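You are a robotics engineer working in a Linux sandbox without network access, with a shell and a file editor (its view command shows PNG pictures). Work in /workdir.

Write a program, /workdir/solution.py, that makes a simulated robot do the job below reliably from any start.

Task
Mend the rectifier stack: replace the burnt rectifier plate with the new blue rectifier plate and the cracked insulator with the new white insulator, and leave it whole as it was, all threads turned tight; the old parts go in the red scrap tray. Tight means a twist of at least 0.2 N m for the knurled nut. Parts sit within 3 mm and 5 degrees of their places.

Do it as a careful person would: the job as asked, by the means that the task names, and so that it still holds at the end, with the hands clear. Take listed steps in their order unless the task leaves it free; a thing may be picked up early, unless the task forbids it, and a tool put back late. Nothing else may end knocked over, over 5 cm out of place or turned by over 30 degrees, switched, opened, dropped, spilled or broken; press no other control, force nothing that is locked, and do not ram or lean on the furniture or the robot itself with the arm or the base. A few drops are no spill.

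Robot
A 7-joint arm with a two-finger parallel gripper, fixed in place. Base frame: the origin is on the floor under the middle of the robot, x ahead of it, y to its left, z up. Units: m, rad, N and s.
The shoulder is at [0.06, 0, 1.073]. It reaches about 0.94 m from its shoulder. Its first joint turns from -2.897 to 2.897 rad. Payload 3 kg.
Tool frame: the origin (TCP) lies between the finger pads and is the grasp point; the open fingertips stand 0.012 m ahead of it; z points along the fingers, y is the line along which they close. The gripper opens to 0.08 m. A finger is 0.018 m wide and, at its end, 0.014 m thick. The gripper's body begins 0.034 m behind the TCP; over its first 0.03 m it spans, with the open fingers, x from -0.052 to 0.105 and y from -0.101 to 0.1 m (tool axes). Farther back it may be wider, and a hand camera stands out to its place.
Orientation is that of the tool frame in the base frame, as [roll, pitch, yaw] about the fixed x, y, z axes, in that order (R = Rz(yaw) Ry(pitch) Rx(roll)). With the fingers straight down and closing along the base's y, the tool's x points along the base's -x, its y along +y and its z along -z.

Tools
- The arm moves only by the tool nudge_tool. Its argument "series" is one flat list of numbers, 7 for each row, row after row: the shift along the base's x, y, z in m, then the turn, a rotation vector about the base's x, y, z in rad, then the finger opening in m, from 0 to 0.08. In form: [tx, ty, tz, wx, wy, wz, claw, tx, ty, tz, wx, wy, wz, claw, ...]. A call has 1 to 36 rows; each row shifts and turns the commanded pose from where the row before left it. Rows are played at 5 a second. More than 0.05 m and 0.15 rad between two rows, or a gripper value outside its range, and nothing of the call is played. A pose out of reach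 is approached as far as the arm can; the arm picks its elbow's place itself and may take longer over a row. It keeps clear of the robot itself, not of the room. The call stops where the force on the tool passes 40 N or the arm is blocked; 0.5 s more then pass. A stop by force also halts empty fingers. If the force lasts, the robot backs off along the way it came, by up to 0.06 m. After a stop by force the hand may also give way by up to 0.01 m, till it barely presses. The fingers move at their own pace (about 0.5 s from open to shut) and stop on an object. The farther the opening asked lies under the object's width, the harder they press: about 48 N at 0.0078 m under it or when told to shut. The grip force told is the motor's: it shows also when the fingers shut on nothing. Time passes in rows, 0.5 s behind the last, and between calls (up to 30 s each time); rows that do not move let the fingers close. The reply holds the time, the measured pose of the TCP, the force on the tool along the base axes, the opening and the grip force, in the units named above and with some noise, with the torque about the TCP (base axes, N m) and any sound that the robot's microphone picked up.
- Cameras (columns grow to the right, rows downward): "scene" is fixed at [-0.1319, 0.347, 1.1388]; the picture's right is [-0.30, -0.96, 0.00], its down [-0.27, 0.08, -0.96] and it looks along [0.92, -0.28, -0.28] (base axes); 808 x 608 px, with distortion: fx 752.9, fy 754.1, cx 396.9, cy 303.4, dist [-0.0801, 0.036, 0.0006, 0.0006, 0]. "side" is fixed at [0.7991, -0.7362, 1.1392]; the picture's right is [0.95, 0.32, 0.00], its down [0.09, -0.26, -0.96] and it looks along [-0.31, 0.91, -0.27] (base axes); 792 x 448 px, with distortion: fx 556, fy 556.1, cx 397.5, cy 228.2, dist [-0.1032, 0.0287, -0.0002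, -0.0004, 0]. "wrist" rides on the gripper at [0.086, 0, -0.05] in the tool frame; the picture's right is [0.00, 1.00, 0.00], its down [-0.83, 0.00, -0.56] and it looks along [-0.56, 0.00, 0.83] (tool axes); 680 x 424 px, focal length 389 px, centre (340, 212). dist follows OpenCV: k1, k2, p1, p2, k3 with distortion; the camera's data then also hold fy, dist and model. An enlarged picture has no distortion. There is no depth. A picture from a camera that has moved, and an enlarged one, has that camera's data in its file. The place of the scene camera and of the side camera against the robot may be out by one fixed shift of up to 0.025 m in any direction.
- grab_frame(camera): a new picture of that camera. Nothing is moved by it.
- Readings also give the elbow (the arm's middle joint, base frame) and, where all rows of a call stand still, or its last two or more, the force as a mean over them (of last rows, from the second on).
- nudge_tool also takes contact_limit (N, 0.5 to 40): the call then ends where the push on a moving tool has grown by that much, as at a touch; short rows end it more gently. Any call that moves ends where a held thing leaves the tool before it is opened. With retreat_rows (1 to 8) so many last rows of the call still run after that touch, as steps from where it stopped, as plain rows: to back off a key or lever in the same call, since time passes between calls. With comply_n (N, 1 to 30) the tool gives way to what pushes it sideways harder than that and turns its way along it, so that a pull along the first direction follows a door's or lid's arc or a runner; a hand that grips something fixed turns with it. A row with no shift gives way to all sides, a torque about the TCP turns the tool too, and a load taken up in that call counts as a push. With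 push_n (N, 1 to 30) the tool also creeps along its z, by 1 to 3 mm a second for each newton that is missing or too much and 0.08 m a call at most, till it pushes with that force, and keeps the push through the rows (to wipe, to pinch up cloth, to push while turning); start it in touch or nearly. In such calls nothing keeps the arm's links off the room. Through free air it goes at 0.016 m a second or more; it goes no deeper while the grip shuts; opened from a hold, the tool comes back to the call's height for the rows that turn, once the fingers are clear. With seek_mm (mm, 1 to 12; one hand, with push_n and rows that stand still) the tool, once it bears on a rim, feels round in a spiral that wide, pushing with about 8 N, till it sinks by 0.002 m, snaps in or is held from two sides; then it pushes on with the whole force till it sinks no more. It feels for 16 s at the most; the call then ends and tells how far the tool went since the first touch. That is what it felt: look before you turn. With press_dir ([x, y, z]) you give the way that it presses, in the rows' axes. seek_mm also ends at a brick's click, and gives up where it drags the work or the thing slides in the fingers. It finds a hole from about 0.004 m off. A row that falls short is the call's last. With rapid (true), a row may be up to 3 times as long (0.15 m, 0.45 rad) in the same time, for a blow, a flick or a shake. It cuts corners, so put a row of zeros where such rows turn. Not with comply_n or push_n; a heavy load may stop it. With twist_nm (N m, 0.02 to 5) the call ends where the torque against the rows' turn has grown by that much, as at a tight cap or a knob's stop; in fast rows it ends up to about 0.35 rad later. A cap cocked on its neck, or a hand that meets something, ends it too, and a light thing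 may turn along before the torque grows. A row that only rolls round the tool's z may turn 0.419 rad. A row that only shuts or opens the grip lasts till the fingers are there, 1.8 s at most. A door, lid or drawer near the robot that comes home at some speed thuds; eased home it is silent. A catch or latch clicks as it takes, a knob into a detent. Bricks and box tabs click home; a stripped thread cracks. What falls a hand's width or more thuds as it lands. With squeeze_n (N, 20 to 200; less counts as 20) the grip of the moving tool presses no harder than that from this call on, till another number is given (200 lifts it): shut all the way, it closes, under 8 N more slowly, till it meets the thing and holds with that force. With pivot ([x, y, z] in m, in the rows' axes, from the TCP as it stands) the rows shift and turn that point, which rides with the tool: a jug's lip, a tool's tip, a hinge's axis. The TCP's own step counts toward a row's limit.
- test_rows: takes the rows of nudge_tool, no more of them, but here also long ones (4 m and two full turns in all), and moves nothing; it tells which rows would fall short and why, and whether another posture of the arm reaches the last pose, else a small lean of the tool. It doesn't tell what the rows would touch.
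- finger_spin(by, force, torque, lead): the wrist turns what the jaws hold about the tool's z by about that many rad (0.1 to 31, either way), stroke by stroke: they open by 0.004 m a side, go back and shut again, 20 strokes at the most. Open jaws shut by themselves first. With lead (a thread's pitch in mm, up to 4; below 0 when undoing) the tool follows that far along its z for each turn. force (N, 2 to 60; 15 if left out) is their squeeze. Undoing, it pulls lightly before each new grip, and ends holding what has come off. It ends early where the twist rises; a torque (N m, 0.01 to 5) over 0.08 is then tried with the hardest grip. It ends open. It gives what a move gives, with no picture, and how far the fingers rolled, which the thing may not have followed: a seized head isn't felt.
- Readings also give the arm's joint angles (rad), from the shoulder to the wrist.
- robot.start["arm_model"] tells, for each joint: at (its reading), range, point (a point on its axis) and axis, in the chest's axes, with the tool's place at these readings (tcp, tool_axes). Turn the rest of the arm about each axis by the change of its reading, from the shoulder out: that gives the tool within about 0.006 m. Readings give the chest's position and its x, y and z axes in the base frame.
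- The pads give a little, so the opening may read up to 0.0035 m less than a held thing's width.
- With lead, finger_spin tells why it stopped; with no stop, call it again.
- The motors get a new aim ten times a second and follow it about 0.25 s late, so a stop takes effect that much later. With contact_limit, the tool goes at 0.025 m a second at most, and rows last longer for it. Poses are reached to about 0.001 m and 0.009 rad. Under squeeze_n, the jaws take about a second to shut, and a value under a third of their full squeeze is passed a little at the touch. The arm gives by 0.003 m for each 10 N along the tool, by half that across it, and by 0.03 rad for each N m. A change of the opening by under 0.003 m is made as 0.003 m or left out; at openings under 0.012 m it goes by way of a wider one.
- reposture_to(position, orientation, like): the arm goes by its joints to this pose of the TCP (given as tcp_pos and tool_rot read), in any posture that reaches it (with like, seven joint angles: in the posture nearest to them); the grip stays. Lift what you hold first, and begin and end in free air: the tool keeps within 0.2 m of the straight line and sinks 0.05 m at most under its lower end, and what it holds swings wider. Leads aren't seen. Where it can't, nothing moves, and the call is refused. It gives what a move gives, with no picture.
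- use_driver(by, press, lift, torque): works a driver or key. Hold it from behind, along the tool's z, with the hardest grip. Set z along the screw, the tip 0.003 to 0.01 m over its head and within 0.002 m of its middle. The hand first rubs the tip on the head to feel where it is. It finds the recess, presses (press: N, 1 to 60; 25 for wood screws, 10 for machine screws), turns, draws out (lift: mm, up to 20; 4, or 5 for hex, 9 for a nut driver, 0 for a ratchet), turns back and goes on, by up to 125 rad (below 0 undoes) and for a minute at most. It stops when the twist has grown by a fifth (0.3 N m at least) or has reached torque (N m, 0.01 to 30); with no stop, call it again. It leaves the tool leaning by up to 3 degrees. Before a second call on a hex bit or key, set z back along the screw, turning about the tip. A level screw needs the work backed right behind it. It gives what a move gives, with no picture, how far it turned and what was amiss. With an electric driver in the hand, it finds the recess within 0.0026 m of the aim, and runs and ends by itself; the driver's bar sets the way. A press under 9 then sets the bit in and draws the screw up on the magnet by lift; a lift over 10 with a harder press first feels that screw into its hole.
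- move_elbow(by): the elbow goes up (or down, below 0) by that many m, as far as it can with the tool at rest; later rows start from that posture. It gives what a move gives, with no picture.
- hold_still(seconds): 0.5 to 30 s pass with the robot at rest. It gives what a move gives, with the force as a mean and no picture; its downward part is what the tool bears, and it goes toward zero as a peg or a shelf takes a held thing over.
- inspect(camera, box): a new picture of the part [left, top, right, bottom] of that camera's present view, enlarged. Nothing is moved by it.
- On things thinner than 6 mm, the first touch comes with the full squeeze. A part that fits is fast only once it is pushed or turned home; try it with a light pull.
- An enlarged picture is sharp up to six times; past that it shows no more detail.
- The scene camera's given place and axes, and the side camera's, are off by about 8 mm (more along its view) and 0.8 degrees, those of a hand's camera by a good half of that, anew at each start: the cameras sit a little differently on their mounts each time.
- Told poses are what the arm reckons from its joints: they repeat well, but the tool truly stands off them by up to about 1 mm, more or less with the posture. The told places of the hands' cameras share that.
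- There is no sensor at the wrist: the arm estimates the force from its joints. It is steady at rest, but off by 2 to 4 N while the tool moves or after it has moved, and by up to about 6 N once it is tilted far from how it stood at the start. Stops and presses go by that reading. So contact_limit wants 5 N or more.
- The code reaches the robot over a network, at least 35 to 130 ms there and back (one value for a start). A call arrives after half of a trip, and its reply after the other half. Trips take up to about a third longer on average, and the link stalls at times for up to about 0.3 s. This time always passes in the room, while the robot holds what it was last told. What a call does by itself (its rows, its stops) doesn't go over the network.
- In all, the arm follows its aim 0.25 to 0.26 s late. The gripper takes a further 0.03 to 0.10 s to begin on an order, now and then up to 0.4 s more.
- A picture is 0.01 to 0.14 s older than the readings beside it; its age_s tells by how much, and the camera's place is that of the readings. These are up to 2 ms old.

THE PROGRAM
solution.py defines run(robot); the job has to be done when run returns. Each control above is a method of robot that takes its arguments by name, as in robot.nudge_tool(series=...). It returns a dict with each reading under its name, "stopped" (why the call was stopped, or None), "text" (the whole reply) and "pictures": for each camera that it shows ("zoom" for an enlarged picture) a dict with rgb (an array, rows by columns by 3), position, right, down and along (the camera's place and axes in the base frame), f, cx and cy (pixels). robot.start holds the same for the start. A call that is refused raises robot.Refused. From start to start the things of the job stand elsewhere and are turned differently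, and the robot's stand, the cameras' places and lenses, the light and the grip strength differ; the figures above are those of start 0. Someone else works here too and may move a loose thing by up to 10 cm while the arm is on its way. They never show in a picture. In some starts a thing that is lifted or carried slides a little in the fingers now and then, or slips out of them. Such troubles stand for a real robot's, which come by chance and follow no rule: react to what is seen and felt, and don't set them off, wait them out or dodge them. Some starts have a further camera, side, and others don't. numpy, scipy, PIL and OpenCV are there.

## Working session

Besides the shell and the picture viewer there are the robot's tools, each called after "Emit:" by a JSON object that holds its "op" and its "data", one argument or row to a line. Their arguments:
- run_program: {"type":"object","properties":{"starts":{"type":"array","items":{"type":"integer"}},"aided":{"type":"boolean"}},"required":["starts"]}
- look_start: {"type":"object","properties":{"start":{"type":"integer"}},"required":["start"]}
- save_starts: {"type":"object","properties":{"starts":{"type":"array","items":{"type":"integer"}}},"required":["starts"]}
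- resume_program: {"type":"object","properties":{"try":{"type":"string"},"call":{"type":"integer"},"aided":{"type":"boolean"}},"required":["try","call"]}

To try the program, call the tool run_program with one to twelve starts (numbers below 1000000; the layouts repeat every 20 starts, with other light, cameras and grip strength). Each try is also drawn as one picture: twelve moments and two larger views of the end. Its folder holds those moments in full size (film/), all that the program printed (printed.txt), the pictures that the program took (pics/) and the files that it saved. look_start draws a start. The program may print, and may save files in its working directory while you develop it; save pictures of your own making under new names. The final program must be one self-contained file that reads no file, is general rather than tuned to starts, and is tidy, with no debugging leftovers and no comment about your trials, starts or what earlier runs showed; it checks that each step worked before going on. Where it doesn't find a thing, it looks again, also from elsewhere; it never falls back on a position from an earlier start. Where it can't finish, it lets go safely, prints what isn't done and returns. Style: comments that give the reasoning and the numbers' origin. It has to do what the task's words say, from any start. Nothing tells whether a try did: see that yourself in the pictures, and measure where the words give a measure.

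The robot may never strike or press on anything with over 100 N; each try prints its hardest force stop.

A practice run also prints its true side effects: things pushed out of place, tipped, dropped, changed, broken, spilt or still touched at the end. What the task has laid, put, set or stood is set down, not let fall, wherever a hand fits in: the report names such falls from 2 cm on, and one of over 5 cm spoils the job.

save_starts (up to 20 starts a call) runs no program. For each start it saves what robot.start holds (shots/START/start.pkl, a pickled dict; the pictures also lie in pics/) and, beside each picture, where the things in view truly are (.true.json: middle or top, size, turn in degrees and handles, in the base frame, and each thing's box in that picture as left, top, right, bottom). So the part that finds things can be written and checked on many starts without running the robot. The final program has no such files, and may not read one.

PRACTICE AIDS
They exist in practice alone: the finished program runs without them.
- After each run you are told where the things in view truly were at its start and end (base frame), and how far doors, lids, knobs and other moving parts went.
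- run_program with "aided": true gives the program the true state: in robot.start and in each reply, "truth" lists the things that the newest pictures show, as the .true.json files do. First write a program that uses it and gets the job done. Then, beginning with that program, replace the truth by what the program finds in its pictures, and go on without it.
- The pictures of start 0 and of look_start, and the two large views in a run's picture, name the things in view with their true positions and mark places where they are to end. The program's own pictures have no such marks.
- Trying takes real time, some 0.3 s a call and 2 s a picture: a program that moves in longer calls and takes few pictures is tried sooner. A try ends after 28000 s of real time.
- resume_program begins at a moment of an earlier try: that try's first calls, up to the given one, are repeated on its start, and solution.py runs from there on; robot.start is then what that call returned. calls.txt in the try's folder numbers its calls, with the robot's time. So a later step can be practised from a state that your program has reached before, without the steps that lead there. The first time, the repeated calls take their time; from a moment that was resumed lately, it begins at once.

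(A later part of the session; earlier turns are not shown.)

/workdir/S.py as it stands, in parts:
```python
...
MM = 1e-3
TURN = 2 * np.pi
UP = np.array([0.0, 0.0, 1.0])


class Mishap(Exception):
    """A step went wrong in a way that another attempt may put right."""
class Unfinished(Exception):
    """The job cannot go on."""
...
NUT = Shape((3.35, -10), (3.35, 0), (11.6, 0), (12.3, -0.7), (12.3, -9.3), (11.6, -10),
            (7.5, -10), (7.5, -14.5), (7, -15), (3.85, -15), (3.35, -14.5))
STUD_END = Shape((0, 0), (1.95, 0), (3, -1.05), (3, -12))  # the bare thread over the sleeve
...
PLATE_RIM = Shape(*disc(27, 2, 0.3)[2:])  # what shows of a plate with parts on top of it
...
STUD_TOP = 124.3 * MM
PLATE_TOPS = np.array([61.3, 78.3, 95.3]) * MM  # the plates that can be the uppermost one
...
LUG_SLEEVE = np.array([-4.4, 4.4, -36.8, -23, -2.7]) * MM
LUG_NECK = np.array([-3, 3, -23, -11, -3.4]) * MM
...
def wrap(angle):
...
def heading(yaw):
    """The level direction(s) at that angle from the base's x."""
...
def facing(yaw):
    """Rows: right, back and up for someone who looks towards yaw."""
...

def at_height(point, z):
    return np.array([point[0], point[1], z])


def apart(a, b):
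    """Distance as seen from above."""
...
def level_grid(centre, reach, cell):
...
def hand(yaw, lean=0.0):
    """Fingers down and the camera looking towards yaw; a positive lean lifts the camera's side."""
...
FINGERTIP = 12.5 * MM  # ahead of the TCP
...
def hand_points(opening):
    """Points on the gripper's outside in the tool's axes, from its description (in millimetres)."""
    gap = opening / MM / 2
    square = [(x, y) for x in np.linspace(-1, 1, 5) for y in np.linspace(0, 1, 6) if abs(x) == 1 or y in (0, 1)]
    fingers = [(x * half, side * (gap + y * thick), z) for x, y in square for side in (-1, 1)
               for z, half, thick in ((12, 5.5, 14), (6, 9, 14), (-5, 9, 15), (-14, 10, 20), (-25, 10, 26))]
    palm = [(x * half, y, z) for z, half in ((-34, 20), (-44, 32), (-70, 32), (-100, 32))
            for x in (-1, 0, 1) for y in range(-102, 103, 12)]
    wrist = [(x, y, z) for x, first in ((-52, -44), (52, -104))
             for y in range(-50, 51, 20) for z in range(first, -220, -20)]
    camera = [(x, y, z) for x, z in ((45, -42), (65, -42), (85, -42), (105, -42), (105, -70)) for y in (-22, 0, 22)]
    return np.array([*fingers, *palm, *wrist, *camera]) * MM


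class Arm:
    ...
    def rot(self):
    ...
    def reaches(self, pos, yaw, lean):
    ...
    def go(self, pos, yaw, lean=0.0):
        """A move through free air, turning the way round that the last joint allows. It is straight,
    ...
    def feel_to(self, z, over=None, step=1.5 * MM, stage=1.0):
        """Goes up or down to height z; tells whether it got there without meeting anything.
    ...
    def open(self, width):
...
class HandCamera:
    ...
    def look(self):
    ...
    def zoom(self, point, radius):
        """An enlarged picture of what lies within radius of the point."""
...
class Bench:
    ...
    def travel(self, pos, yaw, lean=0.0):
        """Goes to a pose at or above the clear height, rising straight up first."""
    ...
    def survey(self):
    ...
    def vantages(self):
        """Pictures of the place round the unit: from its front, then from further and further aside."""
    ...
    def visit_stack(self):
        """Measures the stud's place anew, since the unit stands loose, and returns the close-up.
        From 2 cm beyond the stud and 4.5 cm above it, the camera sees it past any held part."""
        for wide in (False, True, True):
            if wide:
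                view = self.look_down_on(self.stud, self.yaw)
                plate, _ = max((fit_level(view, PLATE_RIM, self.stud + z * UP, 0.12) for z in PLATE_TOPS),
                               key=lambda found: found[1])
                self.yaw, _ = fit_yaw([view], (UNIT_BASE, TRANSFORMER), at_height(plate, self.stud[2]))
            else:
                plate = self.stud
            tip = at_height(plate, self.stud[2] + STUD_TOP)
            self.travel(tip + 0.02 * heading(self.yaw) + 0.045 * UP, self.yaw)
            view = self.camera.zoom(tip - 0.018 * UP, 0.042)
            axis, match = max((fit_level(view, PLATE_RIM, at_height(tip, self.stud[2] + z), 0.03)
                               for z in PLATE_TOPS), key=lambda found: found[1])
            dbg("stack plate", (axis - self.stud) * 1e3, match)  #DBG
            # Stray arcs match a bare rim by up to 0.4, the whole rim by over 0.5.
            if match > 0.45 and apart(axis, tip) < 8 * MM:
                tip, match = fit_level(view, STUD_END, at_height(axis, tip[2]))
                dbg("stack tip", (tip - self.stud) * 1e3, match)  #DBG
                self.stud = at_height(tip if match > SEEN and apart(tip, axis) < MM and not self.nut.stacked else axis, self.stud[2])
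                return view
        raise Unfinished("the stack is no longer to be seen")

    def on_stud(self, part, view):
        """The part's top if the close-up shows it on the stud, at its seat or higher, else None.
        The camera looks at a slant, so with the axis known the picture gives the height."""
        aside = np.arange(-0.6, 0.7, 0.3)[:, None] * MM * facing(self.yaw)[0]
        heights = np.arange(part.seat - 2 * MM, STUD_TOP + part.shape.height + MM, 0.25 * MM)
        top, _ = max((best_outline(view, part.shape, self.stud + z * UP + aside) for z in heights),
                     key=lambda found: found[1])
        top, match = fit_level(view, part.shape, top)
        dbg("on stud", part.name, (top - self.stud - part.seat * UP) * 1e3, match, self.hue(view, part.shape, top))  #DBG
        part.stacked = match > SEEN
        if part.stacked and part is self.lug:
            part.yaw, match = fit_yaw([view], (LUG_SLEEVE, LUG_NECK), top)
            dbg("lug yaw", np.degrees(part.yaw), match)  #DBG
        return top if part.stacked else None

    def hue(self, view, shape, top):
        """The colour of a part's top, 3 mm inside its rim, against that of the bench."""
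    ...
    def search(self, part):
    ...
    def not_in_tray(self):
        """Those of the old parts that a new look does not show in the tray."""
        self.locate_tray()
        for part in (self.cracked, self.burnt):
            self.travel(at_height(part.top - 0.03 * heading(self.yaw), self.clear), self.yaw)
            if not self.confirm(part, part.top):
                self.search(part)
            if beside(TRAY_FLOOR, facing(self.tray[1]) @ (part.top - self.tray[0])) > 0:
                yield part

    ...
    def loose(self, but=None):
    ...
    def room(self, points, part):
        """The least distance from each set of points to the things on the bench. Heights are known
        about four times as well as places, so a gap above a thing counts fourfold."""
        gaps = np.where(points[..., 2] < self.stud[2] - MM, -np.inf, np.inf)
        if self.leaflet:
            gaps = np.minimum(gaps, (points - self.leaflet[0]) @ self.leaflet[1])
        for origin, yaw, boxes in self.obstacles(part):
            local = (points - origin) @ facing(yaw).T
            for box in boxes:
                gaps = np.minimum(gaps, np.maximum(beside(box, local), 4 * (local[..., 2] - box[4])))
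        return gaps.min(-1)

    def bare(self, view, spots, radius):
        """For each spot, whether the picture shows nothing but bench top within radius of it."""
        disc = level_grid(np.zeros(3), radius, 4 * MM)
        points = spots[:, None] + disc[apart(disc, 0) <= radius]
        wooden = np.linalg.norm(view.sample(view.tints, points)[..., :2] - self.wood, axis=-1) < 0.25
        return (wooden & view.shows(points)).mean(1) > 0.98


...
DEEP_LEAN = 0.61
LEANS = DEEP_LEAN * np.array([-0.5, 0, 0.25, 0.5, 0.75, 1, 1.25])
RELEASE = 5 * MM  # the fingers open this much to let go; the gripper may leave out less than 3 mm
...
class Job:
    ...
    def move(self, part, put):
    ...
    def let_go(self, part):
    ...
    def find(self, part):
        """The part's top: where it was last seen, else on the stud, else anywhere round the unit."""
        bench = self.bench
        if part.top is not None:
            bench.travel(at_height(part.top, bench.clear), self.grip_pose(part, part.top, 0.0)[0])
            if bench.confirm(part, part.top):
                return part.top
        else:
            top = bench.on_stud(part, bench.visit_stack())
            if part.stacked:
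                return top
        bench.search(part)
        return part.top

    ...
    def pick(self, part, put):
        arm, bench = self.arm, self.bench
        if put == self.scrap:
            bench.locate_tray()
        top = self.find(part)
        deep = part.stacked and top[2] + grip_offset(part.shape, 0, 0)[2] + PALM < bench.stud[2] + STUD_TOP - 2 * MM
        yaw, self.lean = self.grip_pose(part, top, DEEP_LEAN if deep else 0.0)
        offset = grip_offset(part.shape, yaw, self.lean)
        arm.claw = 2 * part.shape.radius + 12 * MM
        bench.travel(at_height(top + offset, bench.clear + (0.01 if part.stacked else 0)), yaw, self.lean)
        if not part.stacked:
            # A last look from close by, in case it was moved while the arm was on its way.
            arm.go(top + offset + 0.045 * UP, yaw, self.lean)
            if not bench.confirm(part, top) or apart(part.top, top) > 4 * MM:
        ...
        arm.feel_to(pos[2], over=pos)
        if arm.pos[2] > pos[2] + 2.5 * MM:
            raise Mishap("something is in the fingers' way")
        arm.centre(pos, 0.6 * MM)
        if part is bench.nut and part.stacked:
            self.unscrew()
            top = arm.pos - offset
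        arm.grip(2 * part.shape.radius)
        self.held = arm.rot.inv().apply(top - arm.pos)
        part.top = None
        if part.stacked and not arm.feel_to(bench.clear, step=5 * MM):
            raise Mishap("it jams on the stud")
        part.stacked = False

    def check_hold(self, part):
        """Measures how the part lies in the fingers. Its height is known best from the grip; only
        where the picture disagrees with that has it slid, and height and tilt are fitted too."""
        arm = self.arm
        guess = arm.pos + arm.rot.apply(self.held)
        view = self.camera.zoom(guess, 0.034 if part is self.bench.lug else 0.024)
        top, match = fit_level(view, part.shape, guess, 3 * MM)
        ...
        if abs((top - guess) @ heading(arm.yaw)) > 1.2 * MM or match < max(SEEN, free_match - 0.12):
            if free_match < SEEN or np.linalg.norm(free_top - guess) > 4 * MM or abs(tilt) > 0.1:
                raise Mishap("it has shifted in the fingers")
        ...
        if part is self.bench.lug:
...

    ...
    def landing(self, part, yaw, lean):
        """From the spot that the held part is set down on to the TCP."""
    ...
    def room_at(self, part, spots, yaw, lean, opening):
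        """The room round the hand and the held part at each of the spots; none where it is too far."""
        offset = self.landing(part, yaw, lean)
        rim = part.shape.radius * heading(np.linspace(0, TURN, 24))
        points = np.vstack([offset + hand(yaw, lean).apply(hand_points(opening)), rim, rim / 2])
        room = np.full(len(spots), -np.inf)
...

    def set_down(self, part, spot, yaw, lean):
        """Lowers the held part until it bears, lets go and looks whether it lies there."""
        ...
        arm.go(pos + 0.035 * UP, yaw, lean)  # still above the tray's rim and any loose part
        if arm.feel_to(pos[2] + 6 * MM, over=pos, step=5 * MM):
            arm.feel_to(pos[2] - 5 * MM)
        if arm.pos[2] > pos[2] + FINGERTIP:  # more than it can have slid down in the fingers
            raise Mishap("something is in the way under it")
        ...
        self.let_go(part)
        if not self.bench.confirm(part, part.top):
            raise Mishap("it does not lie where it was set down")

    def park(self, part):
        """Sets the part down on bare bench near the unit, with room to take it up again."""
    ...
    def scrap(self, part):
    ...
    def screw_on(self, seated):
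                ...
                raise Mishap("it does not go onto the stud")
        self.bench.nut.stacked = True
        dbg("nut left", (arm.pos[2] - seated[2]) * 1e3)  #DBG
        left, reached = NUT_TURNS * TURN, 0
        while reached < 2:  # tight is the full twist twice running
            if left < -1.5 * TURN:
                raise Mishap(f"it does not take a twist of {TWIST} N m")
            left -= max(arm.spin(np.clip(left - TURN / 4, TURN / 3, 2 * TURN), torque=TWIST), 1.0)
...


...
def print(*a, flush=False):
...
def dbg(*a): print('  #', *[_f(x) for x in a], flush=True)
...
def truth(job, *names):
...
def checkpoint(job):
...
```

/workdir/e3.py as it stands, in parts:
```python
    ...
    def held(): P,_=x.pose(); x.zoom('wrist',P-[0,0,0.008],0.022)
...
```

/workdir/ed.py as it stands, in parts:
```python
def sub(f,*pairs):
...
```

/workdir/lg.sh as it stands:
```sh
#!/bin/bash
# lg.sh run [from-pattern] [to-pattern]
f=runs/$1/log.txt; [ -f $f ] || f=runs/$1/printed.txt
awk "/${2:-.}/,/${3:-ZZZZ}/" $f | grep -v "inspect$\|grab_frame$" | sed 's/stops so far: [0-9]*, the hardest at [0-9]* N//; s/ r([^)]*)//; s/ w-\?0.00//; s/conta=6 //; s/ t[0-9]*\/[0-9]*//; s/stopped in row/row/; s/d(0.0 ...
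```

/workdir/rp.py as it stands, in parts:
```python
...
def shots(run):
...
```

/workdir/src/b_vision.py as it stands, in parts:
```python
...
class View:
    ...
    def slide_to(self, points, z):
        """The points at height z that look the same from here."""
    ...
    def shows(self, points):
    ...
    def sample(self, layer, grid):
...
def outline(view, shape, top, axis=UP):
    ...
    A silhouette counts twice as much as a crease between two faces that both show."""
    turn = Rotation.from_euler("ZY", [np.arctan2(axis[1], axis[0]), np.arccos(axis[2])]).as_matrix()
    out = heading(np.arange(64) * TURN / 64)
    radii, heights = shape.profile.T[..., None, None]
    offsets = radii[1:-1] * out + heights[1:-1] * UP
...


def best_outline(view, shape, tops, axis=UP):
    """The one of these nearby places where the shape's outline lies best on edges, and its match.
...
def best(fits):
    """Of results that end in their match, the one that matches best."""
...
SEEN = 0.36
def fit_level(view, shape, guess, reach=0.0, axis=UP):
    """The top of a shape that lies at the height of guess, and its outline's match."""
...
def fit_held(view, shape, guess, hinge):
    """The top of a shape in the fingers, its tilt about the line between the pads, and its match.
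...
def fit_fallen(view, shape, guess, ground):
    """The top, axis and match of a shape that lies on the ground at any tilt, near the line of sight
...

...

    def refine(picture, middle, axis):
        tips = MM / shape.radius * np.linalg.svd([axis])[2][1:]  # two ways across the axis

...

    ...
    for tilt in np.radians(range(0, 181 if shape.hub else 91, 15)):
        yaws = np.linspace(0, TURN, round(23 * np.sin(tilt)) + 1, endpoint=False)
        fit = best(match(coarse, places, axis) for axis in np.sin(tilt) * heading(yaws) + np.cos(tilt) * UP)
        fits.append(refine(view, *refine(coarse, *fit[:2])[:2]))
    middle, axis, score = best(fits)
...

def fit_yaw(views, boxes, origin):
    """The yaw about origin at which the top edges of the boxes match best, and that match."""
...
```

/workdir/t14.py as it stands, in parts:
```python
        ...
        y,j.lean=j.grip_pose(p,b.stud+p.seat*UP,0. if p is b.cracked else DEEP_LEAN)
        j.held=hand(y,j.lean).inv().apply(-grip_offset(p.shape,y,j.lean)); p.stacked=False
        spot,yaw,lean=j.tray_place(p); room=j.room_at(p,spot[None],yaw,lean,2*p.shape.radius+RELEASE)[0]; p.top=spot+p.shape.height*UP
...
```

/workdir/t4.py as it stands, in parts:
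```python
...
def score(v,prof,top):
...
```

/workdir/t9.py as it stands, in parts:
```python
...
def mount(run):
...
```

```bash
cd /workdir && for r in 101 103 106; do W=150 ./lg.sh 014_start$r "tray place crack" "confirm crack"; done; cat > t21.py <<'EOF'
import json,re,glob,numpy as np
for d in sorted(glob.glob('runs/014_*')):
    for l in open(d+'/truth.jsonl'):
        n,T=json.loads(l); T=T['things'] if isinstance(T,dict) else T
        t=[t for t in T if t['name']=='scrap']
        if t: break
    m=re.search(r'tray at \[([^\]]*)\] (\S+)',open(d+'/log.txt').read())
    print(d[-3:],np.round((np.array(m[1].split(),float)-t[0]['top'])[:2]*1e3,1),round((float(m[2])-t[0]['yaw'])%180-90,1),end=' | ')
EOF
python t21.py
```

```text
  # tray place cracked insulator 24.18 [-5.00 -50.00 4.00] 0.0000 0.0000
>56 4r d(141.6 -68.6 0.2) -> (606.8 570.3 896.7) F(1 3 2.2) T-0.04 g29.0/39 
>57 3r d(0.6 0.0 -104.9) -> (608.1 570.6 791.8) F(2 1 1.0) T0.19 g29.0/39 
>58 6r d(-0.5 -0.2 -29.0) -> (606.8 570.2 762.1) F(0 0 -0.2) T0.27 g29.0/39 
>59 7r d(0.0 0.0 -10.3) -> (607.5 570.8 756.6) F(-0 2 -1.0) T0.22 g29.0/39 row 7: TOUCH
>60 4r d(0.0 0.0 -4.8) -> (608.1 571.1 756.6) F(0 3 0.0) T0.20 g29.0/39 row 4: TOUCH
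>61 1r -> (607.6 569.9 756.4) F(0 3 2.1) T0.09 g35.0/0 
>62 7r d(0.0 0.0 139.5) -> (607.0 570.7 895.1) F(0 1 0.7) T0.09 g35.0/0 
  # confirm cracked insulator [0.6095 0.5711 0.7511] [1.69 0.71 0.00] 0.7376 [-0.0323 0.0601]
  # tray place cracked insulator 25.00 [0.00 50.00 4.00] 0.0000 0.0000
>75 4r d(124.9 -80.7 -0.2) -> (764.9 112.6 895.7) F(1 -0 1.4) T-0.10 g29.0/42 
>76 3r d(0.1 0.4 -104.4) -> (765.3 113.4 791.0) F(-1 1 0.7) T-0.13 g29.0/42 
>77 6r d(-0.2 -0.3 -28.7) -> (764.6 112.9 762.4) F(0 0 1.6) T-0.10 g29.0/42 
>78 8r d(0.0 0.0 -11.1) -> (765.3 112.9 756.2) F(-0 1 2.5) T-0.14 g29.0/42  | row 8: TOUCH
>79 4r d(0.0 0.0 -4.9) -> (765.0 112.8 756.2) F(-0 0 2.6) T-0.24 g29.0/42  | row 4: TOUCH
>80 1r -> (765.0 112.8 756.2) F(-0 0 2.0) T-0.23 g35.0/0 
>81 7r d(0.0 0.0 139.6) -> (764.2 112.6 895.5) F(-0 -0 1.5) T-0.21 g35.0/0 
  # confirm cracked insulator [0.7672 0.1122 0.7510] [1.73 -0.97 0.00] 0.7165 [-0.0328 0.0521]
  # tray place cracked insulator 22.56 [-0.22 -50.00 4.00] 0.0000 -0.3050
>57 5r d(53.2 -151.9 -0.1) w-0.01 -> (868.1 76.6 895.3) F(1 -1 -0.8) T0.02 g28.9/37 
>58 3r d(0.3 0.6 -100.9) -> (868.6 76.8 794.3) F(2 -1 -1.0) T0.00 g28.9/37 
>59 6r d(-0.1 0.3 -28.9) -> (868.8 77.8 765.7) F(1 -0 -0.5) T0.04 g28.9/37 
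>60 8r d(0.0 0.0 -11.3) -> (869.0 77.6 758.6) F(0 -1 0.0) T0.14 g28.9/37 row 8: TOUCH
>61 3r d(0.0 0.0 -4.2) -> (869.2 77.4 758.3) F(-0 -1 5.7) T0.12 g28.9/37 
>62 1r d(0.0 0.0 2.0) -> (869.1 77.5 758.3) F(1 -1 3.3) T0.11 g28.9/37 
>63 1r -> (868.3 78.4 758.0) F(1 -1 3.1) T0.14 g35.1/0 
>64 7r d(0.0 0.0 137.6) -> (868.2 77.6 893.8) F(1 -1 -1.3) T-0.04 g35.1/0 
  # confirm cracked insulator [0.8712 0.0802 0.7508] [1.83 1.43 0.00] 0.6965 [-0.0306 0.0239]
100 [1.4 1.5] 0.0 | 101 [2.7 0.7] 0.0 | 102 [ 2.2 -1.8] 0.0 | 103 [ 2.6 -0.5] 0.0 | 104 [-1.6  1. ] 0.0 | 106 [-0.9  0. ] 0.0 | 107 [0.7 1.3] -0.4 | 108 [-0.7 -0.7] 0.0 | 109 [-0.7  0.8] 0.0 | 113 [2.8 1. ] 0.0 | 118 [ 2.3 -0.6] 0.0 | 119 [2.  1.2] 0.0 | 
```

```bash
cd /workdir && python - <<'EOF'
from ed import sub
sub('a_head.py','(7.5, -10), (7.5, -14.5), (7, -15), (3.85, -15), (3.35, -14.5))','(7.7, -10), (7.7, -14.5), (7.2, -15), (4, -15), (3.35, -14.3), (3.35, -10))')
sub('c_arm.py','(85, -42), (105, -42), (105, -70))','(85, -42), (105, -34), (105, -70))')
sub('d_job.py',
'''                plate, _ = max((fit_level(view, PLATE_RIM, self.stud + z * UP, 0.12) for z in PLATE_TOPS),
                               key=lambda found: found[1])
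''','''                plate, _ = best(fit_level(view, PLATE_RIM, self.stud + z * UP, 0.12) for z in PLATE_TOPS)
''',
'''            axis, match = max((fit_level(view, PLATE_RIM, at_height(tip, self.stud[2] + z), 0.03)
                               for z in PLATE_TOPS), key=lambda found: found[1])
''','''            axis, match = best(fit_level(view, PLATE_RIM, tip + (z - STUD_TOP) * UP, 0.03) for z in PLATE_TOPS)
''',
'''        top, _ = max((best_outline(view, part.shape, self.stud + z * UP + aside) for z in heights),
                     key=lambda found: found[1])
''','''        top, _ = best(best_outline(view, part.shape, self.stud + z * UP + aside) for z in heights)
''',
'''    def hue(self, view, shape, top):…    def search(self, part):''',
'''    def hue(self, view, shape, top, axis=UP):
        """The colour of a part, 3 mm inside its rim, against that of the bench."""
        ring = top + (shape.radius - 3 * MM) * circle(48) @ tipped(axis).T
        return np.median(view.sample(view.tints, ring[None])[0], 0)[:2] - self.wood

    def may_be(self, part, view, top, axis=UP):
        """Whether a ring there has the part's colour and is neither another part nor a drawing."""
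        taken = any(apart(other.top, top) < 0.012 for other in self.loose(but=part))
        drawn = self.leaflet and (top - self.leaflet[0]) @ self.leaflet[1] < 0
        return not (taken or drawn) and np.linalg.norm(self.hue(view, part.shape, top, axis) - part.hue) < 0.55

    def confirm(self, part, guess):
        """Whether a close-up from where the hand is shows the part lying near guess; notes how it lies."""
        shape, ground = part.shape, self.ground(guess)
        view = self.camera.zoom(guess, 0.045)
        top, match = fit_level(view, shape, view.slide_to(guess, ground + shape.height), 0.02)
        dbg("confirm", part.name, top, (top - guess) * 1e3, match, self.hue(view, part.shape, top))  #DBG
        fits = [(top, UP, match)]
        if match < 0.58:  # a nut that lies upside down matches the upright outline by up to 0.53
            top, axis, match = fit_fallen(view, shape, guess, ground)
            dbg("fallen", top, axis, match, self.hue(view, part.shape, top, axis))  #DBG
            if axis[2] < LEVEL:
                fits.append((top, axis, match))
        top, axis, match = best(fits)
        if match < SEEN or not self.may_be(part, view, top, axis):
            return False
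        part.top, part.axis = top, axis
        if part is self.lug:
            part.yaw, match = fit_yaw([view], (LUG_SLEEVE, LUG_NECK), top)
            dbg("lug yaw", np.degrees(part.yaw), match)  #DBG
        return True

    def revisit(self, part, yaw):
        """Whether the part still lies where it was, as seen from above it at the camera's slant."""
        self.travel(at_height(part.top, self.clear), yaw)
        return self.confirm(part, part.top - np.multiply(part.axis, part.shape.height / 2))

''',
'''            self.travel(at_height(part.top - 0.03 * heading(self.yaw), self.clear), self.yaw)
            if not self.confirm(part, part.top):
''','''            if not self.revisit(part, self.yaw):
''',
'''points[..., 2] < self.stud[2] - MM,''','''points[..., 2] < self.stud[2] - 0.1 * MM,''',
'''        wooden = np.linalg.norm(view.sample(view.tints, points)[..., :2] - self.wood, axis=-1) < 0.25
        return (wooden & view.shows(points)).mean(1) > 0.98
''','''        hues = view.sample(view.tints, points)[..., :2]
        usual = self.wood + np.clip(np.median(hues, 1, keepdims=True) - self.wood, -sheen, sheen)
        return ((np.linalg.norm(hues - usual, axis=-1) < 0.25) & view.shows(points)).mean(1) > 0.98
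''',
'''    def bare(self, view, spots, radius):
        """For each spot, whether the picture shows nothing but bench top within radius of it."""
''','''    def bare(self, view, spots, radius, sheen=0.0):
        """For each spot, whether the picture shows nothing but bench top within radius of it. sheen
        is how far the hue of a whole spot may be off, as it is when seen against the light."""
''',
'''LEANS = DEEP_LEAN * np.array([-0.5, 0, 0.25, 0.5, 0.75, 1, 1.25])''',
'''# Beyond the first of these leans the camera would meet the bench, and beyond the last the wrist.
LEANS = np.array([-0.46, -0.3, 0.0, 0.15, 0.3, 0.45, DEEP_LEAN, 0.75, 0.84])''',
'''def grip_offset(shape, yaw, lean):…class Job:''',
'''def grip_offset(part, yaw, lean):
    """From the top of a part to the TCP that grips it. The fingers' middle line crosses the part's
    axis 2 mm under the rim's upper end (half way along a rim that lies on its side), and their lowest
    corner stays 1 mm above the ground. Taken by the very tips, a fallen part lets the hand lean far."""
    shape, tilt = part.shape, part.tilt(yaw)
    inset = shape.rim / 2 - (shape.rim / 2 - 2 * MM) * np.cos(tilt)
    depth = min(shape.depth(tilt) - inset * np.cos(tilt) - MM, 10 * MM)
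    beyond = (depth - 5.5 * MM * abs(np.sin(lean))) / np.cos(lean)  # a fingertip is 11 mm wide
    if part.fallen:
        beyond = min(beyond, 4.5 * MM)
    return hand(yaw, lean).apply(UP) * (beyond - FINGERTIP) - np.multiply(part.axis, inset)


''',
'''        for _ in range(8):…            except Mishap as mishap:
                print(f"Trying''',
'''        """Takes the part and puts it somewhere. If it has fallen over, or lies too cramped for the
        upright grip that the stud needs, it is first laid down and taken up anew until it lies right."""
        for _ in range(12):
            try:
                self.pick(part, put)
                if put == self.scrap or (put == self.stack and abs(self.lean) < 0.01):
                    return put(part)
                self.park(part)
                if put == self.park and not part.fallen:
                    return None
''',
'''        if part.top is not None:
            bench.travel(at_height(part.top, bench.clear), self.grip_pose…    def pick(self, part, put):''',
'''        if part.top is None:
            top = bench.on_stud(part, bench.visit_stack())
            if part.stacked:
                return top
        elif bench.revisit(part, bench.yaw):
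            return part.top
        bench.search(part)
        bench.revisit(part, self.arm.yaw)  # tells better how it lies than a look from straight above
        return part.top

    def grip_pose(self, part, top, wanted_lean):
        """The yaw and lean with the most room for the hand (12 mm are plenty), near the usual ones,
        and such that the hand can set the part down as level as may be."""
        if abs(part.axis[2]) < LEVEL:  # the fingers close along its level diameter
            usual, turns = np.arctan2(part.axis[1], part.axis[0]), (0.0, np.pi)
        elif part is self.bench.lug:  # further round, they would meet its tab
            usual, turns = part.yaw, np.linspace(-0.55, 0.55, 23)
        else:
            usual, turns = self.bench.yaw, np.linspace(-np.pi, np.pi, 49)
        points = hand_points(2 * part.shape.radius + 12 * MM)
        options = []
        for turn, lean in itertools.product(turns, [wanted_lean] if part.stacked else LEANS):
            yaw = usual + turn
            pos = top + grip_offset(part, yaw, lean)
            room = self.bench.room(pos + hand(yaw, lean).apply(points), part)
            if room > 2 * MM and self.arm.reaches(pos, yaw, lean):
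                level = wrap(lean - part.tilt(yaw))
                askew = abs(level - np.clip(level, LEANS[0], LEANS[-1]))
                options.append((yaw, lean, min(room / MM, 12) - abs(turn) - 12 * abs(level - wanted_lean) - 60 * askew))
        if not options:
            raise Unfinished(f"the hand cannot get at the {part.name}")
        dbg("grip pose", part.name, wrap(best(options)[0] - usual), best(options)[1:])  #DBG
        return best(options)[:2]

''',
'''grip_offset(part.shape, 0, 0)''','''grip_offset(part, 0.0, 0.0)''',
'''        yaw, self.lean = self.grip_pose(part, top, DEEP_LEAN if deep else 0.0)…        pos = top + offset
''','''        yaw, lean = self.grip_pose(part, top, DEEP_LEAN if deep else 0.0)
        offset = grip_offset(part, yaw, lean)
        arm.claw = 2 * part.shape.radius + 12 * MM
        bench.travel(at_height(top + offset, bench.clear + (0.01 if part.stacked else 0)), yaw, lean)
        if not part.stacked:
            # A last look from close by, in case it was moved while the arm was on its way.
            arm.go(top + offset + 0.045 * UP, yaw, lean)
            top, match = fit_level(self.camera.zoom(top, 0.045), part.shape, top, 4 * MM, part.axis)
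            dbg("last look", part.name, top, (top - part.top) * 1e3, match)  #DBG
            if match < SEEN or apart(part.top, top) > 4 * MM:
                raise Mishap("it is no longer where it was")
            arm.go(top + offset + 0.02 * UP, yaw, lean)
''',
'''        self.held = arm.rot.inv().apply(top - arm.pos)
        part.top = None
''','''        self.held, self.lean = arm.rot.inv().apply(top - arm.pos), wrap(lean - part.tilt(yaw))
        part.top, part.axis = None, UP
''',
'''np.linalg.norm(free_top - guess) > 4 * MM or abs(tilt) > 0.1:''','''np.linalg.norm(free_top - guess) > 0.45 * part.shape.height or abs(tilt) > 0.1:''',
'''        rim = part.shape.radius * heading(np.linspace(0, TURN, 24))
''','''        rim = part.shape.radius * circle(24)
''',
'''        if arm.feel_to(pos[2] + 6 * MM, over=pos, step=5 * MM):
            arm.feel_to(pos[2] - 5 * MM)
''','''        if arm.feel_to(pos[2] + 6 * MM, over=pos, step=3 * MM):
            arm.feel_to(pos[2] - 4 * MM, step=MM)
''',
'''        if not self.bench.confirm(part, part.top):
            raise Mishap("it does not lie''','''        if not self.bench.revisit(part, self.bench.yaw):
            raise Mishap("it does not lie''',
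'''        yaw, lean = arm.yaw if self.lean or part is bench.nut…        raise Unfinished(f"there is no free place''',
'''        leans = [lean for lean in (self.lean, *LEANS)
                 if (self.landing(part, 0, lean) + hand(0, lean).apply(hand_points(0)))[:, 2].min() > 0]
        lean = min(leans, key=lambda lean: abs(lean - self.lean), default=0.0)
        # A part that will still lie on its side needs room for the hand to lean the other way, too.
        margin = 0.012 if abs(lean - self.lean) < 0.5 else 0.05
        for view in itertools.chain([bench.overview], bench.vantages()):
            spots = level_grid(bench.stud, 0.3, 0.01).reshape(-1, 3)
            spots = spots[bench.bare(view, spots, radius + 0.01)]
            spots = spots[bench.room(spots[:, None] + radius * circle(24), part) > margin]
            for yaw in bench.yaw + np.radians(sorted(range(-180, 180, 45), key=abs)):
                free = spots[self.room_at(part, spots, yaw, lean, 2 * part.shape.radius + 12 * MM) > 0.012]
                if len(free):
                    spot = free[apart(free, bench.stud).argmin()]
                    dbg("park", part.name, facing(bench.yaw) @ (spot - bench.stud), len(free), yaw - bench.yaw, lean, self.lean)  #DBG
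                    # A leaning hand has to go beyond the spot to see it past the part.
                    bench.travel(at_height(spot + 0.09 * lean * heading(yaw), bench.clear), yaw, lean)
                    if bench.bare(self.camera.look(), spot[None], radius, sheen=0.2)[0]:
                        return self.set_down(part, spot, yaw, lean)
                    spots = spots[apart(spots, spot) > radius]
''',
'''            options += [(score[i], i, bench.yaw + turn, lean) for i in np.flatnonzero(room > MM)]…    def scrap(self''',
'''            options += [(spots[i], bench.yaw + turn, lean, score[i]) for i in np.flatnonzero(room > MM)]
        if not options:
            raise Mishap("the hand finds no room in the tray")
        dbg("tray place", part.name, facing(bench.yaw) @ (best(options)[0] - middle) * 1e3, wrap(best(options)[1] - bench.yaw), best(options)[2:])  #DBG
        return best(options)[:3]

''',
'''        self.bench.nut.stacked = True
''','''        nut.stacked = True
        slid = self.held[2] - grip_offset(nut, 0.0, 0.0)[2]
        if slid > 2 * MM:  # the twist wants the whole knurl between the pads
            arm.open(2 * NUT.radius + RELEASE)
            arm.feel_to(arm.pos[2] - slid, over=seated)
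''',
'''        arm = self.arm
        started = seated[2]''','''        arm, nut = self.arm, self.bench.nut
        started = seated[2]''')
sub('a_head.py','''def at_height(point, z):''','''def circle(count):
    return heading(np.arange(count) * TURN / count)


def tipped(axis):
    """A rotation matrix that takes the vertical to axis."""
    return Rotation.from_euler("ZY", [np.arctan2(axis[1], axis[0]), np.arccos(axis[2])]).as_matrix()


def at_height(point, z):''',
'''UP = np.array([0.0, 0.0, 1.0])
''','''UP = np.array([0.0, 0.0, 1.0])
LEVEL = np.cos(np.radians(8))  # a part that seems tilted by less than this lies flat
''')
sub('b_vision.py','''    turn = Rotation.from_euler("ZY", [np.arctan2(axis[1], axis[0]), np.arccos(axis[2])]).as_matrix()
    out = heading(np.arange(64) * TURN / 64)
''','''    turn, out = tipped(axis), circle(64)
''',
'''MM / shape.radius * np.linalg.svd([axis])[2][1:]''','''MM / shape.radius * tipped(axis).T[:2]''',
'''        yaws = np.linspace(0, TURN, round(23 * np.sin(tilt)) + 1, endpoint=False)
        fit = best(match(coarse, places, axis) for axis in np.sin(tilt) * heading(yaws) + np.cos(tilt) * UP)
''','''        axes = np.sin(tilt) * circle(round(23 * np.sin(tilt)) + 1) + np.cos(tilt) * UP
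        fit = best(match(coarse, places, axis) for axis in axes)
''')
EOF
cat > x5.py <<'EOF'

def _mend(self):
    b, arm = self.bench, self.arm
    if b.stud is None: b.survey()
    rng = np.random.default_rng(int(abs(self.camera.mount[0]) * 1e7))
    if b.nut.stacked: self.move(b.nut, self.park)
    checkpoint(self)
    for part in (b.nut, b.white, b.nut, b.nut, b.white, b.nut, b.new_plate, b.new_plate):
        print('=== drop', part.name, arm.robot.n)
        try:
            self.pick(part, self.park)
            spot = b.stud + np.array([rng.uniform(-.08, .04), rng.uniform(-.15, -.10), 0]) @ facing(b.yaw)
            b.travel(at_height(spot, b.clear), b.yaw, rng.uniform(-.4, .9) if part is not b.new_plate else rng.uniform(-.3, .3))
            arm.open(0.07)
        except Mishap as m:
            print('mishap', m); self.let_go(part)
        self.move(part, self.park)
Job.mend = _mend
Job.give_up = lambda s: None
EOF
python build.py dev out=S.py && sed -i 's/grip_offset(p.shape,/grip_offset(p,/' t14.py && python t14.py | cut -c1-140 | sed -n '7,10p;14p' && cat > t22.py <<'EOF'
from rp import *
import glob
for d in sorted(glob.glob('runs/014_*'))+['runs/013_start18']:
    r=d[5:]
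    for s in [s for s in shots(r) if 'in hand knu' in s.notes][:2]:
        v=s.view; g=s.pos+s.rot.apply([0,0,.0005]); t,m=fit_level(v,NUT,g,3*MM); ft,tl,fm=fit_held(v,NUT,g,s.rot.apply([0,1,0]))
        print(r,s.rot.inv().apply(t-g)*1e3,'%.2f'%m,s.rot.inv().apply(ft-g)*1e3,'%.1f %.2f'%(np.degrees(tl),fm))
EOF
python t22.py
```

```text
1436 lines
 6 | l-0.3 room 12 at [ -0. -50.   4.] y0.0 | l0.5 room 6 at [10.  0.  4.] y2.1 | y0.0 l0.0 | y0.0 l0.0 1s
 7 | l0.0 room 9 at [40. -2.  4.] y0.8 | l0.1 room 10 at [-20.  -9.   4.] y-0.5 | y0.3 l0.0 | y-1.2 l-0.3 5s
 8 | l0.0 room 12 at [ -0. -50.   4.] y0.0 | l0.5 room 10 at [10. 20.  4.] y1.8 | y0.0 l0.0 | y-0.7 l0.0 4s
 9 | l0.0 room 12 at [ -0. -50.   4.] y0.0 | l0.5 room 10 at [10. 20.  4.] y1.8 | y0.0 l0.0 | y2.2 l0.6 3s
13 | l0.0 room 10 at [ -5. -50.   4.] y0.0 | l0.5 room 10 at [10. 20.  4.] y1.8 | y0.7 l0.0 | y0.0 l-0.3 1s
014_start101 [ 0.86 -0.38 -0.  ] 0.68 [ 0.48 -0.45  0.26] -0.3 0.69
014_start103 [ 1.12 -0.58  0.  ] 0.64 [ 0.44 -0.45  0.5 ] 0.6 0.66
014_start104 [-0.61  0.36 -0.  ] 0.61 [ 0.51  0.46 -0.7 ] -0.5 0.62
014_start106 [ 3.25  0.54 -0.01] 0.41 [-0.3   0.57  2.51] -0.0 0.64
014_start107 [1.18 0.46 0.  ] 0.63 [ 1.32  0.43 -0.12] -1.0 0.63
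014_start109 [-0.49  0.33 -0.  ] 0.55 [ 0.99  0.33 -1.01] -0.7 0.56
014_start109 [ 1.24  0.53 -0.  ] 0.52 [-1.21  0.63  1.63] 0.8 0.55
014_start119 [3.75 0.41 0.02] 0.32 [-0.67  0.35  3.18] 0.1 0.69
014_start119 [-0.3   0.32 -0.  ] 0.66 [-0.48  0.17  0.06] 0.1 0.67
013_start18 [1.38 1.04 0.  ] 0.56 [-1.12  0.98  1.58] -0.0 0.66
013_start18 [ 2.16  0.07 -0.  ] 0.56 [0.39 0.06 1.25] -0.0 0.64
```

```bash
cd /workdir && python build.py dev min=100 exp=x5.py
```

```text
1455 lines
```

Emit:
{"op": "run_program", "data": {
  "starts": [120,121,126,127,123],
  "aided": true
}}

```text
start 120: the program ran to its end; ended at 498 s after 202 calls; force stops 0; side effects: none; picture: runs/015_start120/film.png
truly, at the start (base frame, m): black terminal lug middle [0.701, 0.114, 0.772], turned -135.0 degrees; blue rectifier plate middle [0.711, 0.124, 0.78], turned -45.0 degrees; copper spacer middle [0.711, 0.124, 0.789], turned -45.0 degrees; blue rectifier plate middle [0.711, 0.124, 0.797], turned -45.0 degrees; copper spacer middle [0.711, 0.124, 0.806], turned -45.0 degrees; blue rectifier plate middle [0.603, -0.027, 0.744], turned -74.0 degrees; copper spacer middle [0.711, 0.124, 0.823], turned -45.0 degrees; blue rectifier plate middle [0.711, 0.124, 0.831], turned -45.0 degrees; red terminal lug middle [0.701, 0.114, 0.84], turned -135.0 degrees; white insulator middle [0.519, 0.229, 0.744], turned -104.0 degrees; knurled nut middle [0.711, 0.124, 0.859], turned -45.0 degrees; burnt rectifier plate middle [0.711, 0.124, 0.814], turned -45.0 degrees; cracked insulator middle [0.711, 0.124, 0.848], turned -45.0 degrees; scrap top [0.799, 0.007, 0.744], turned -45.0 degrees; round red badge middle [0.771, -0.24, 0.747], turned 55.0 degrees
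truly, at the end (base frame, m): black terminal lug middle [0.701, 0.114, 0.772], turned -135.0 degrees; blue rectifier plate middle [0.71, 0.123, 0.78], turned -45.0 degrees; copper spacer middle [0.71, 0.123, 0.789], turned -45.0 degrees; blue rectifier plate middle [0.71, 0.123, 0.797], turned -45.0 degrees; copper spacer middle [0.71, 0.123, 0.805], turned -45.0 degrees; blue rectifier plate middle [0.604, -0.03, 0.744], turned -71.0 degrees; copper spacer middle [0.71, 0.123, 0.822], turned -45.0 degrees; blue rectifier plate middle [0.71, 0.123, 0.831], turned -45.0 degrees; red terminal lug middle [0.701, 0.114, 0.839], turned -135.0 degrees; white insulator middle [0.609, 0.02, 0.744], turned -101.0 degrees; knurled nut middle [0.499, -0.017, 0.752], turned -110.0 degrees; burnt rectifier plate middle [0.71, 0.123, 0.814], turned -45.0 degrees; cracked insulator middle [0.581, 0.121, 0.744], turned -46.0 degrees; scrap top [0.799, 0.007, 0.744], turned -45.0 degrees; leaflet middle [0.835, 0.283, 0.873], turned -45.0 degrees; grey power unit middle [0.682, 0.152, 0.802], turned -45.0 degrees
=== drop knurled nut 49
=== drop white insulator 89
=== drop knurled nut 122
=== drop knurled nut 160
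Trying the knurled nut again: it is no longer where it was.
Stopped: the hand cannot get at the knurled nut.

start 121: the program ran to its end; ended at 642 s after 338 calls; force stops 11, the hardest at 85 N; side effects: none; picture: runs/015_start121/film.png
truly, at the start (base frame, m): black terminal lug middle [0.465, 0.626, 0.772], turned -90.0 degrees; blue rectifier plate middle [0.465, 0.64, 0.78], turned 0.0 degrees; copper spacer middle [0.465, 0.64, 0.789], turned 0.0 degrees; blue rectifier plate middle [0.465, 0.64, 0.797], turned 0.0 degrees; copper spacer middle [0.465, 0.64, 0.806], turned 0.0 degrees; blue rectifier plate middle [0.362, 0.446, 0.744], turned -49.0 degrees; copper spacer middle [0.465, 0.64, 0.823], turned 0.0 degrees; blue rectifier plate middle [0.465, 0.64, 0.831], turned 0.0 degrees; red terminal lug middle [0.465, 0.626, 0.84], turned -90.0 degrees; white insulator middle [0.331, 0.542, 0.744], turned -106.0 degrees; knurled nut middle [0.465, 0.64, 0.859], turned 0.0 degrees; burnt rectifier plate middle [0.465, 0.64, 0.814], turned 0.0 degrees; cracked insulator middle [0.465, 0.64, 0.848], turned 0.0 degrees; scrap top [0.61, 0.62, 0.744], turned 0.0 degrees
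truly, at the end (base frame, m): black terminal lug middle [0.465, 0.626, 0.772], turned -90.0 degrees; blue rectifier plate middle [0.465, 0.639, 0.78], turned 0.0 degrees; copper spacer middle [0.465, 0.639, 0.789], turned 0.0 degrees; blue rectifier plate middle [0.465, 0.639, 0.797], turned 0.0 degrees; copper spacer middle [0.465, 0.639, 0.805], turned 0.0 degrees; blue rectifier plate middle [0.362, 0.446, 0.744], turned -49.0 degrees; copper spacer middle [0.465, 0.639, 0.822], turned 0.0 degrees; blue rectifier plate middle [0.465, 0.639, 0.831], turned 0.0 degrees; red terminal lug middle [0.465, 0.626, 0.839], turned -90.0 degrees; white insulator middle [0.409, 0.537, 0.754], turned -85.0 degrees; knurled nut middle [0.455, 0.529, 0.747], turned 73.0 degrees; burnt rectifier plate middle [0.465, 0.639, 0.814], turned 0.0 degrees; cracked insulator middle [0.375, 0.519, 0.744], turned -46.0 degrees; scrap top [0.61, 0.62, 0.744], turned 0.0 degrees; grey power unit middle [0.425, 0.64, 0.802], turned 0.0 degrees; red scrap tray middle [0.61, 0.62, 0.754], turned 0.0 degrees
=== drop knurled nut 47
=== drop white insulator 91
=== drop knurled nut 123
mishap it is no longer where it was
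=== drop knurled nut 157
mishap it slipped out of the fingers
Trying the knurled nut again: it does not lie where it was set down.
=== drop white insulator 226
mishap the arm did not get where it was sent
Trying the white insulator again: the arm did not get where it was sent.
Trying the white insulator again: the arm did not get where it was sent.
Trying the white insulator again: the arm did not get where it was sent.
Trying the white insulator again: the arm did not get where it was sent.
Trying the white insulator again: the arm did not get where it was sent.
Trying the white insulator again: the arm did not get where it was sent.
Trying the white insulator again: the arm did not get where it was sent.
Trying the white insulator again: something is in the fingers' way.
Trying the white insulator again: the arm did not get where it was sent.
Trying the white insulator again: something is in the fingers' way.
Trying the white insulator again: the arm did not get where it was sent.
Trying the white insulator again: the arm did not get where it was sent.
Stopped: the white insulator could not be put in its place.

start 126: the program ran to its end; ended at 898 s after 474 calls; force stops 0; side effects: none; picture: runs/015_start126/film.png
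truly, at the start (base frame, m): black terminal lug middle [0.807, 0.22, 0.772], turned -135.0 degrees; blue rectifier plate middle [0.817, 0.23, 0.78], turned -45.0 degrees; copper spacer middle [0.817, 0.23, 0.789], turned -45.0 degrees; blue rectifier plate middle [0.817, 0.23, 0.797], turned -45.0 degrees; copper spacer middle [0.817, 0.23, 0.806], turned -45.0 degrees; blue rectifier plate middle [0.721, 0.155, 0.744], turned -50.0 degrees; copper spacer middle [0.817, 0.23, 0.823], turned -45.0 degrees; blue rectifier plate middle [0.817, 0.23, 0.831], turned -45.0 degrees; red terminal lug middle [0.807, 0.22, 0.84], turned -135.0 degrees; white insulator middle [0.598, 0.175, 0.744], turned -68.0 degrees; knurled nut middle [0.817, 0.23, 0.859], turned -45.0 degrees; burnt rectifier plate middle [0.817, 0.23, 0.814], turned -45.0 degrees; cracked insulator middle [0.817, 0.23, 0.848], turned -45.0 degrees; scrap top [0.905, 0.113, 0.744], turned -45.0 degrees
truly, at the end (base frame, m): black terminal lug middle [0.807, 0.219, 0.772], turned -136.0 degrees; blue rectifier plate middle [0.816, 0.228, 0.78], turned -46.0 degrees; copper spacer middle [0.816, 0.228, 0.789], turned -46.0 degrees; blue rectifier plate middle [0.816, 0.228, 0.797], turned -46.0 degrees; copper spacer middle [0.816, 0.228, 0.806], turned -46.0 degrees; blue rectifier plate middle [0.737, 0.213, 0.749], turned -45.0 degrees; copper spacer middle [0.816, 0.228, 0.823], turned -46.0 degrees; blue rectifier plate middle [0.726, 0.208, 0.754], turned -112.0 degrees; red terminal lug middle [0.775, 0.058, 0.744], turned 169.0 degrees; white insulator middle [0.707, 0.091, 0.744], turned -90.0 degrees; knurled nut middle [0.589, 0.262, 0.747], turned -9.0 degrees; burnt rectifier plate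 middle [0.816, 0.228, 0.814], turned -46.0 degrees; cracked insulator middle [0.689, 0.236, 0.744], turned -46.0 degrees; scrap top [0.905, 0.113, 0.744], turned -45.0 degrees; grey power unit middle [0.788, 0.257, 0.802], turned -46.0 degrees; red scrap tray middle [0.905, 0.113, 0.754], turned -45.0 degrees
=== drop knurled nut 47
=== drop white insulator 92
mishap something is in the fingers' way
Trying the white insulator again: something is in the fingers' way.
=== drop knurled nut 137
mishap it slipped out of the fingers
=== drop knurled nut 178
mishap it slipped out of the fingers
=== drop white insulator 240
=== drop knurled nut 270
=== drop new blue plate 311
Trying the new blue plate again: the fingers did not close on it properly.
Trying the new blue plate again: something is in the fingers' way.
Trying the new blue plate again: something is in the fingers' way.
Trying the new blue plate again: something is in the fingers' way.
Trying the new blue plate again: something is in the fingers' way.
Trying the new blue plate again: it slipped out of the fingers.
=== drop new blue plate 452
Stopped: the hand cannot get at the new blue plate.

start 127: the program ran to its end; ended at 391 s after 109 calls; force stops 0; side effects: none; picture: runs/015_start127/film.png
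truly, at the start (base frame, m): black terminal lug middle [0.701, 0.114, 0.772], turned -135.0 degrees; blue rectifier plate middle [0.711, 0.124, 0.78], turned -45.0 degrees; copper spacer middle [0.711, 0.124, 0.789], turned -45.0 degrees; blue rectifier plate middle [0.711, 0.124, 0.797], turned -45.0 degrees; copper spacer middle [0.711, 0.124, 0.806], turned -45.0 degrees; blue rectifier plate middle [0.611, 0.29, 0.744], turned -26.0 degrees; copper spacer middle [0.711, 0.124, 0.823], turned -45.0 degrees; blue rectifier plate middle [0.711, 0.124, 0.831], turned -45.0 degrees; red terminal lug middle [0.701, 0.114, 0.84], turned -135.0 degrees; white insulator middle [0.583, 0.217, 0.744], turned 16.0 degrees; knurled nut middle [0.711, 0.124, 0.859], turned -45.0 degrees; burnt rectifier plate middle [0.711, 0.124, 0.814], turned -45.0 degrees; cracked insulator middle [0.711, 0.124, 0.848], turned -45.0 degrees; scrap top [0.603, 0.063, 0.744], turned -138.0 degrees
truly, at the end (base frame, m): black terminal lug middle [0.701, 0.115, 0.772], turned -136.0 degrees; blue rectifier plate middle [0.711, 0.124, 0.78], turned -46.0 degrees; copper spacer middle [0.711, 0.124, 0.789], turned -46.0 degrees; blue rectifier plate middle [0.711, 0.124, 0.797], turned -46.0 degrees; copper spacer middle [0.711, 0.124, 0.806], turned -46.0 degrees; blue rectifier plate middle [0.611, 0.29, 0.744], turned -26.0 degrees; copper spacer middle [0.711, 0.124, 0.822], turned -46.0 degrees; blue rectifier plate middle [0.711, 0.124, 0.831], turned -46.0 degrees; red terminal lug middle [0.701, 0.115, 0.839], turned -136.0 degrees; white insulator middle [0.583, 0.217, 0.744], turned 16.0 degrees; knurled nut middle [0.673, 0.078, 0.75], turned -51.0 degrees; burnt rectifier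 plate middle [0.711, 0.124, 0.814], turned -46.0 degrees; cracked insulator middle [0.711, 0.124, 0.847], turned -46.0 degrees; scrap top [0.602, 0.062, 0.744], turned -139.0 degrees; grey power unit middle [0.682, 0.152, 0.802], turned -45.0 degrees; red scrap tray middle [0.602, 0.062, 0.754], turned -139.0 degrees
Trying the knurled nut again: it slipped out of the fingers.
Trying the knurled nut again: it slipped out of the fingers.
=== drop knurled nut 87
Stopped: the hand cannot get at the knurled nut.

start 123: the program ran to its end; ended at 319 s after 81 calls; force stops 0; side effects: none; picture: runs/015_start123/film.png
truly, at the start (base frame, m): black terminal lug middle [0.63, 0.185, 0.772], turned -135.0 degrees; blue rectifier plate middle [0.64, 0.195, 0.78], turned -45.0 degrees; copper spacer middle [0.64, 0.195, 0.789], turned -45.0 degrees; blue rectifier plate middle [0.64, 0.195, 0.797], turned -45.0 degrees; copper spacer middle [0.64, 0.195, 0.806], turned -45.0 degrees; blue rectifier plate middle [0.448, 0.106, 0.744], turned -81.0 degrees; copper spacer middle [0.64, 0.195, 0.823], turned -45.0 degrees; blue rectifier plate middle [0.64, 0.195, 0.831], turned -45.0 degrees; red terminal lug middle [0.63, 0.185, 0.84], turned -135.0 degrees; white insulator middle [0.584, 0.071, 0.744], turned 14.0 degrees; knurled nut middle [0.64, 0.195, 0.859], turned -45.0 degrees; burnt rectifier plate middle [0.64, 0.195, 0.814], turned -45.0 degrees; cracked insulator middle [0.64, 0.195, 0.848], turned -45.0 degrees; scrap top [0.728, 0.078, 0.744], turned -45.0 degrees
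truly, at the end (base frame, m): black terminal lug middle [0.63, 0.185, 0.772], turned -135.0 degrees; blue rectifier plate middle [0.64, 0.194, 0.78], turned -45.0 degrees; copper spacer middle [0.64, 0.194, 0.789], turned -45.0 degrees; blue rectifier plate middle [0.64, 0.194, 0.797], turned -45.0 degrees; copper spacer middle [0.64, 0.194, 0.805], turned -45.0 degrees; blue rectifier plate middle [0.445, 0.104, 0.744], turned -79.0 degrees; copper spacer middle [0.64, 0.194, 0.822], turned -45.0 degrees; blue rectifier plate middle [0.64, 0.194, 0.831], turned -45.0 degrees; red terminal lug middle [0.63, 0.185, 0.839], turned -135.0 degrees; white insulator middle [0.584, 0.071, 0.744], turned 14.0 degrees; knurled nut middle [0.48, 0.111, 0.752], turned -62.0 degrees; burnt rectifier plate middle [0.64, 0.194, 0.814], turned -45.0 degrees; cracked insulator middle [0.64, 0.194, 0.847], turned -45.0 degrees; scrap top [0.728, 0.078, 0.744], turned -45.0 degrees; red scrap tray middle [0.728, 0.078, 0.754], turned -45.0 degrees; round red badge middle [0.7, -0.169, 0.747], turned 55.0 degrees
=== drop knurled nut 49
Stopped: the knurled nut was not found.
```

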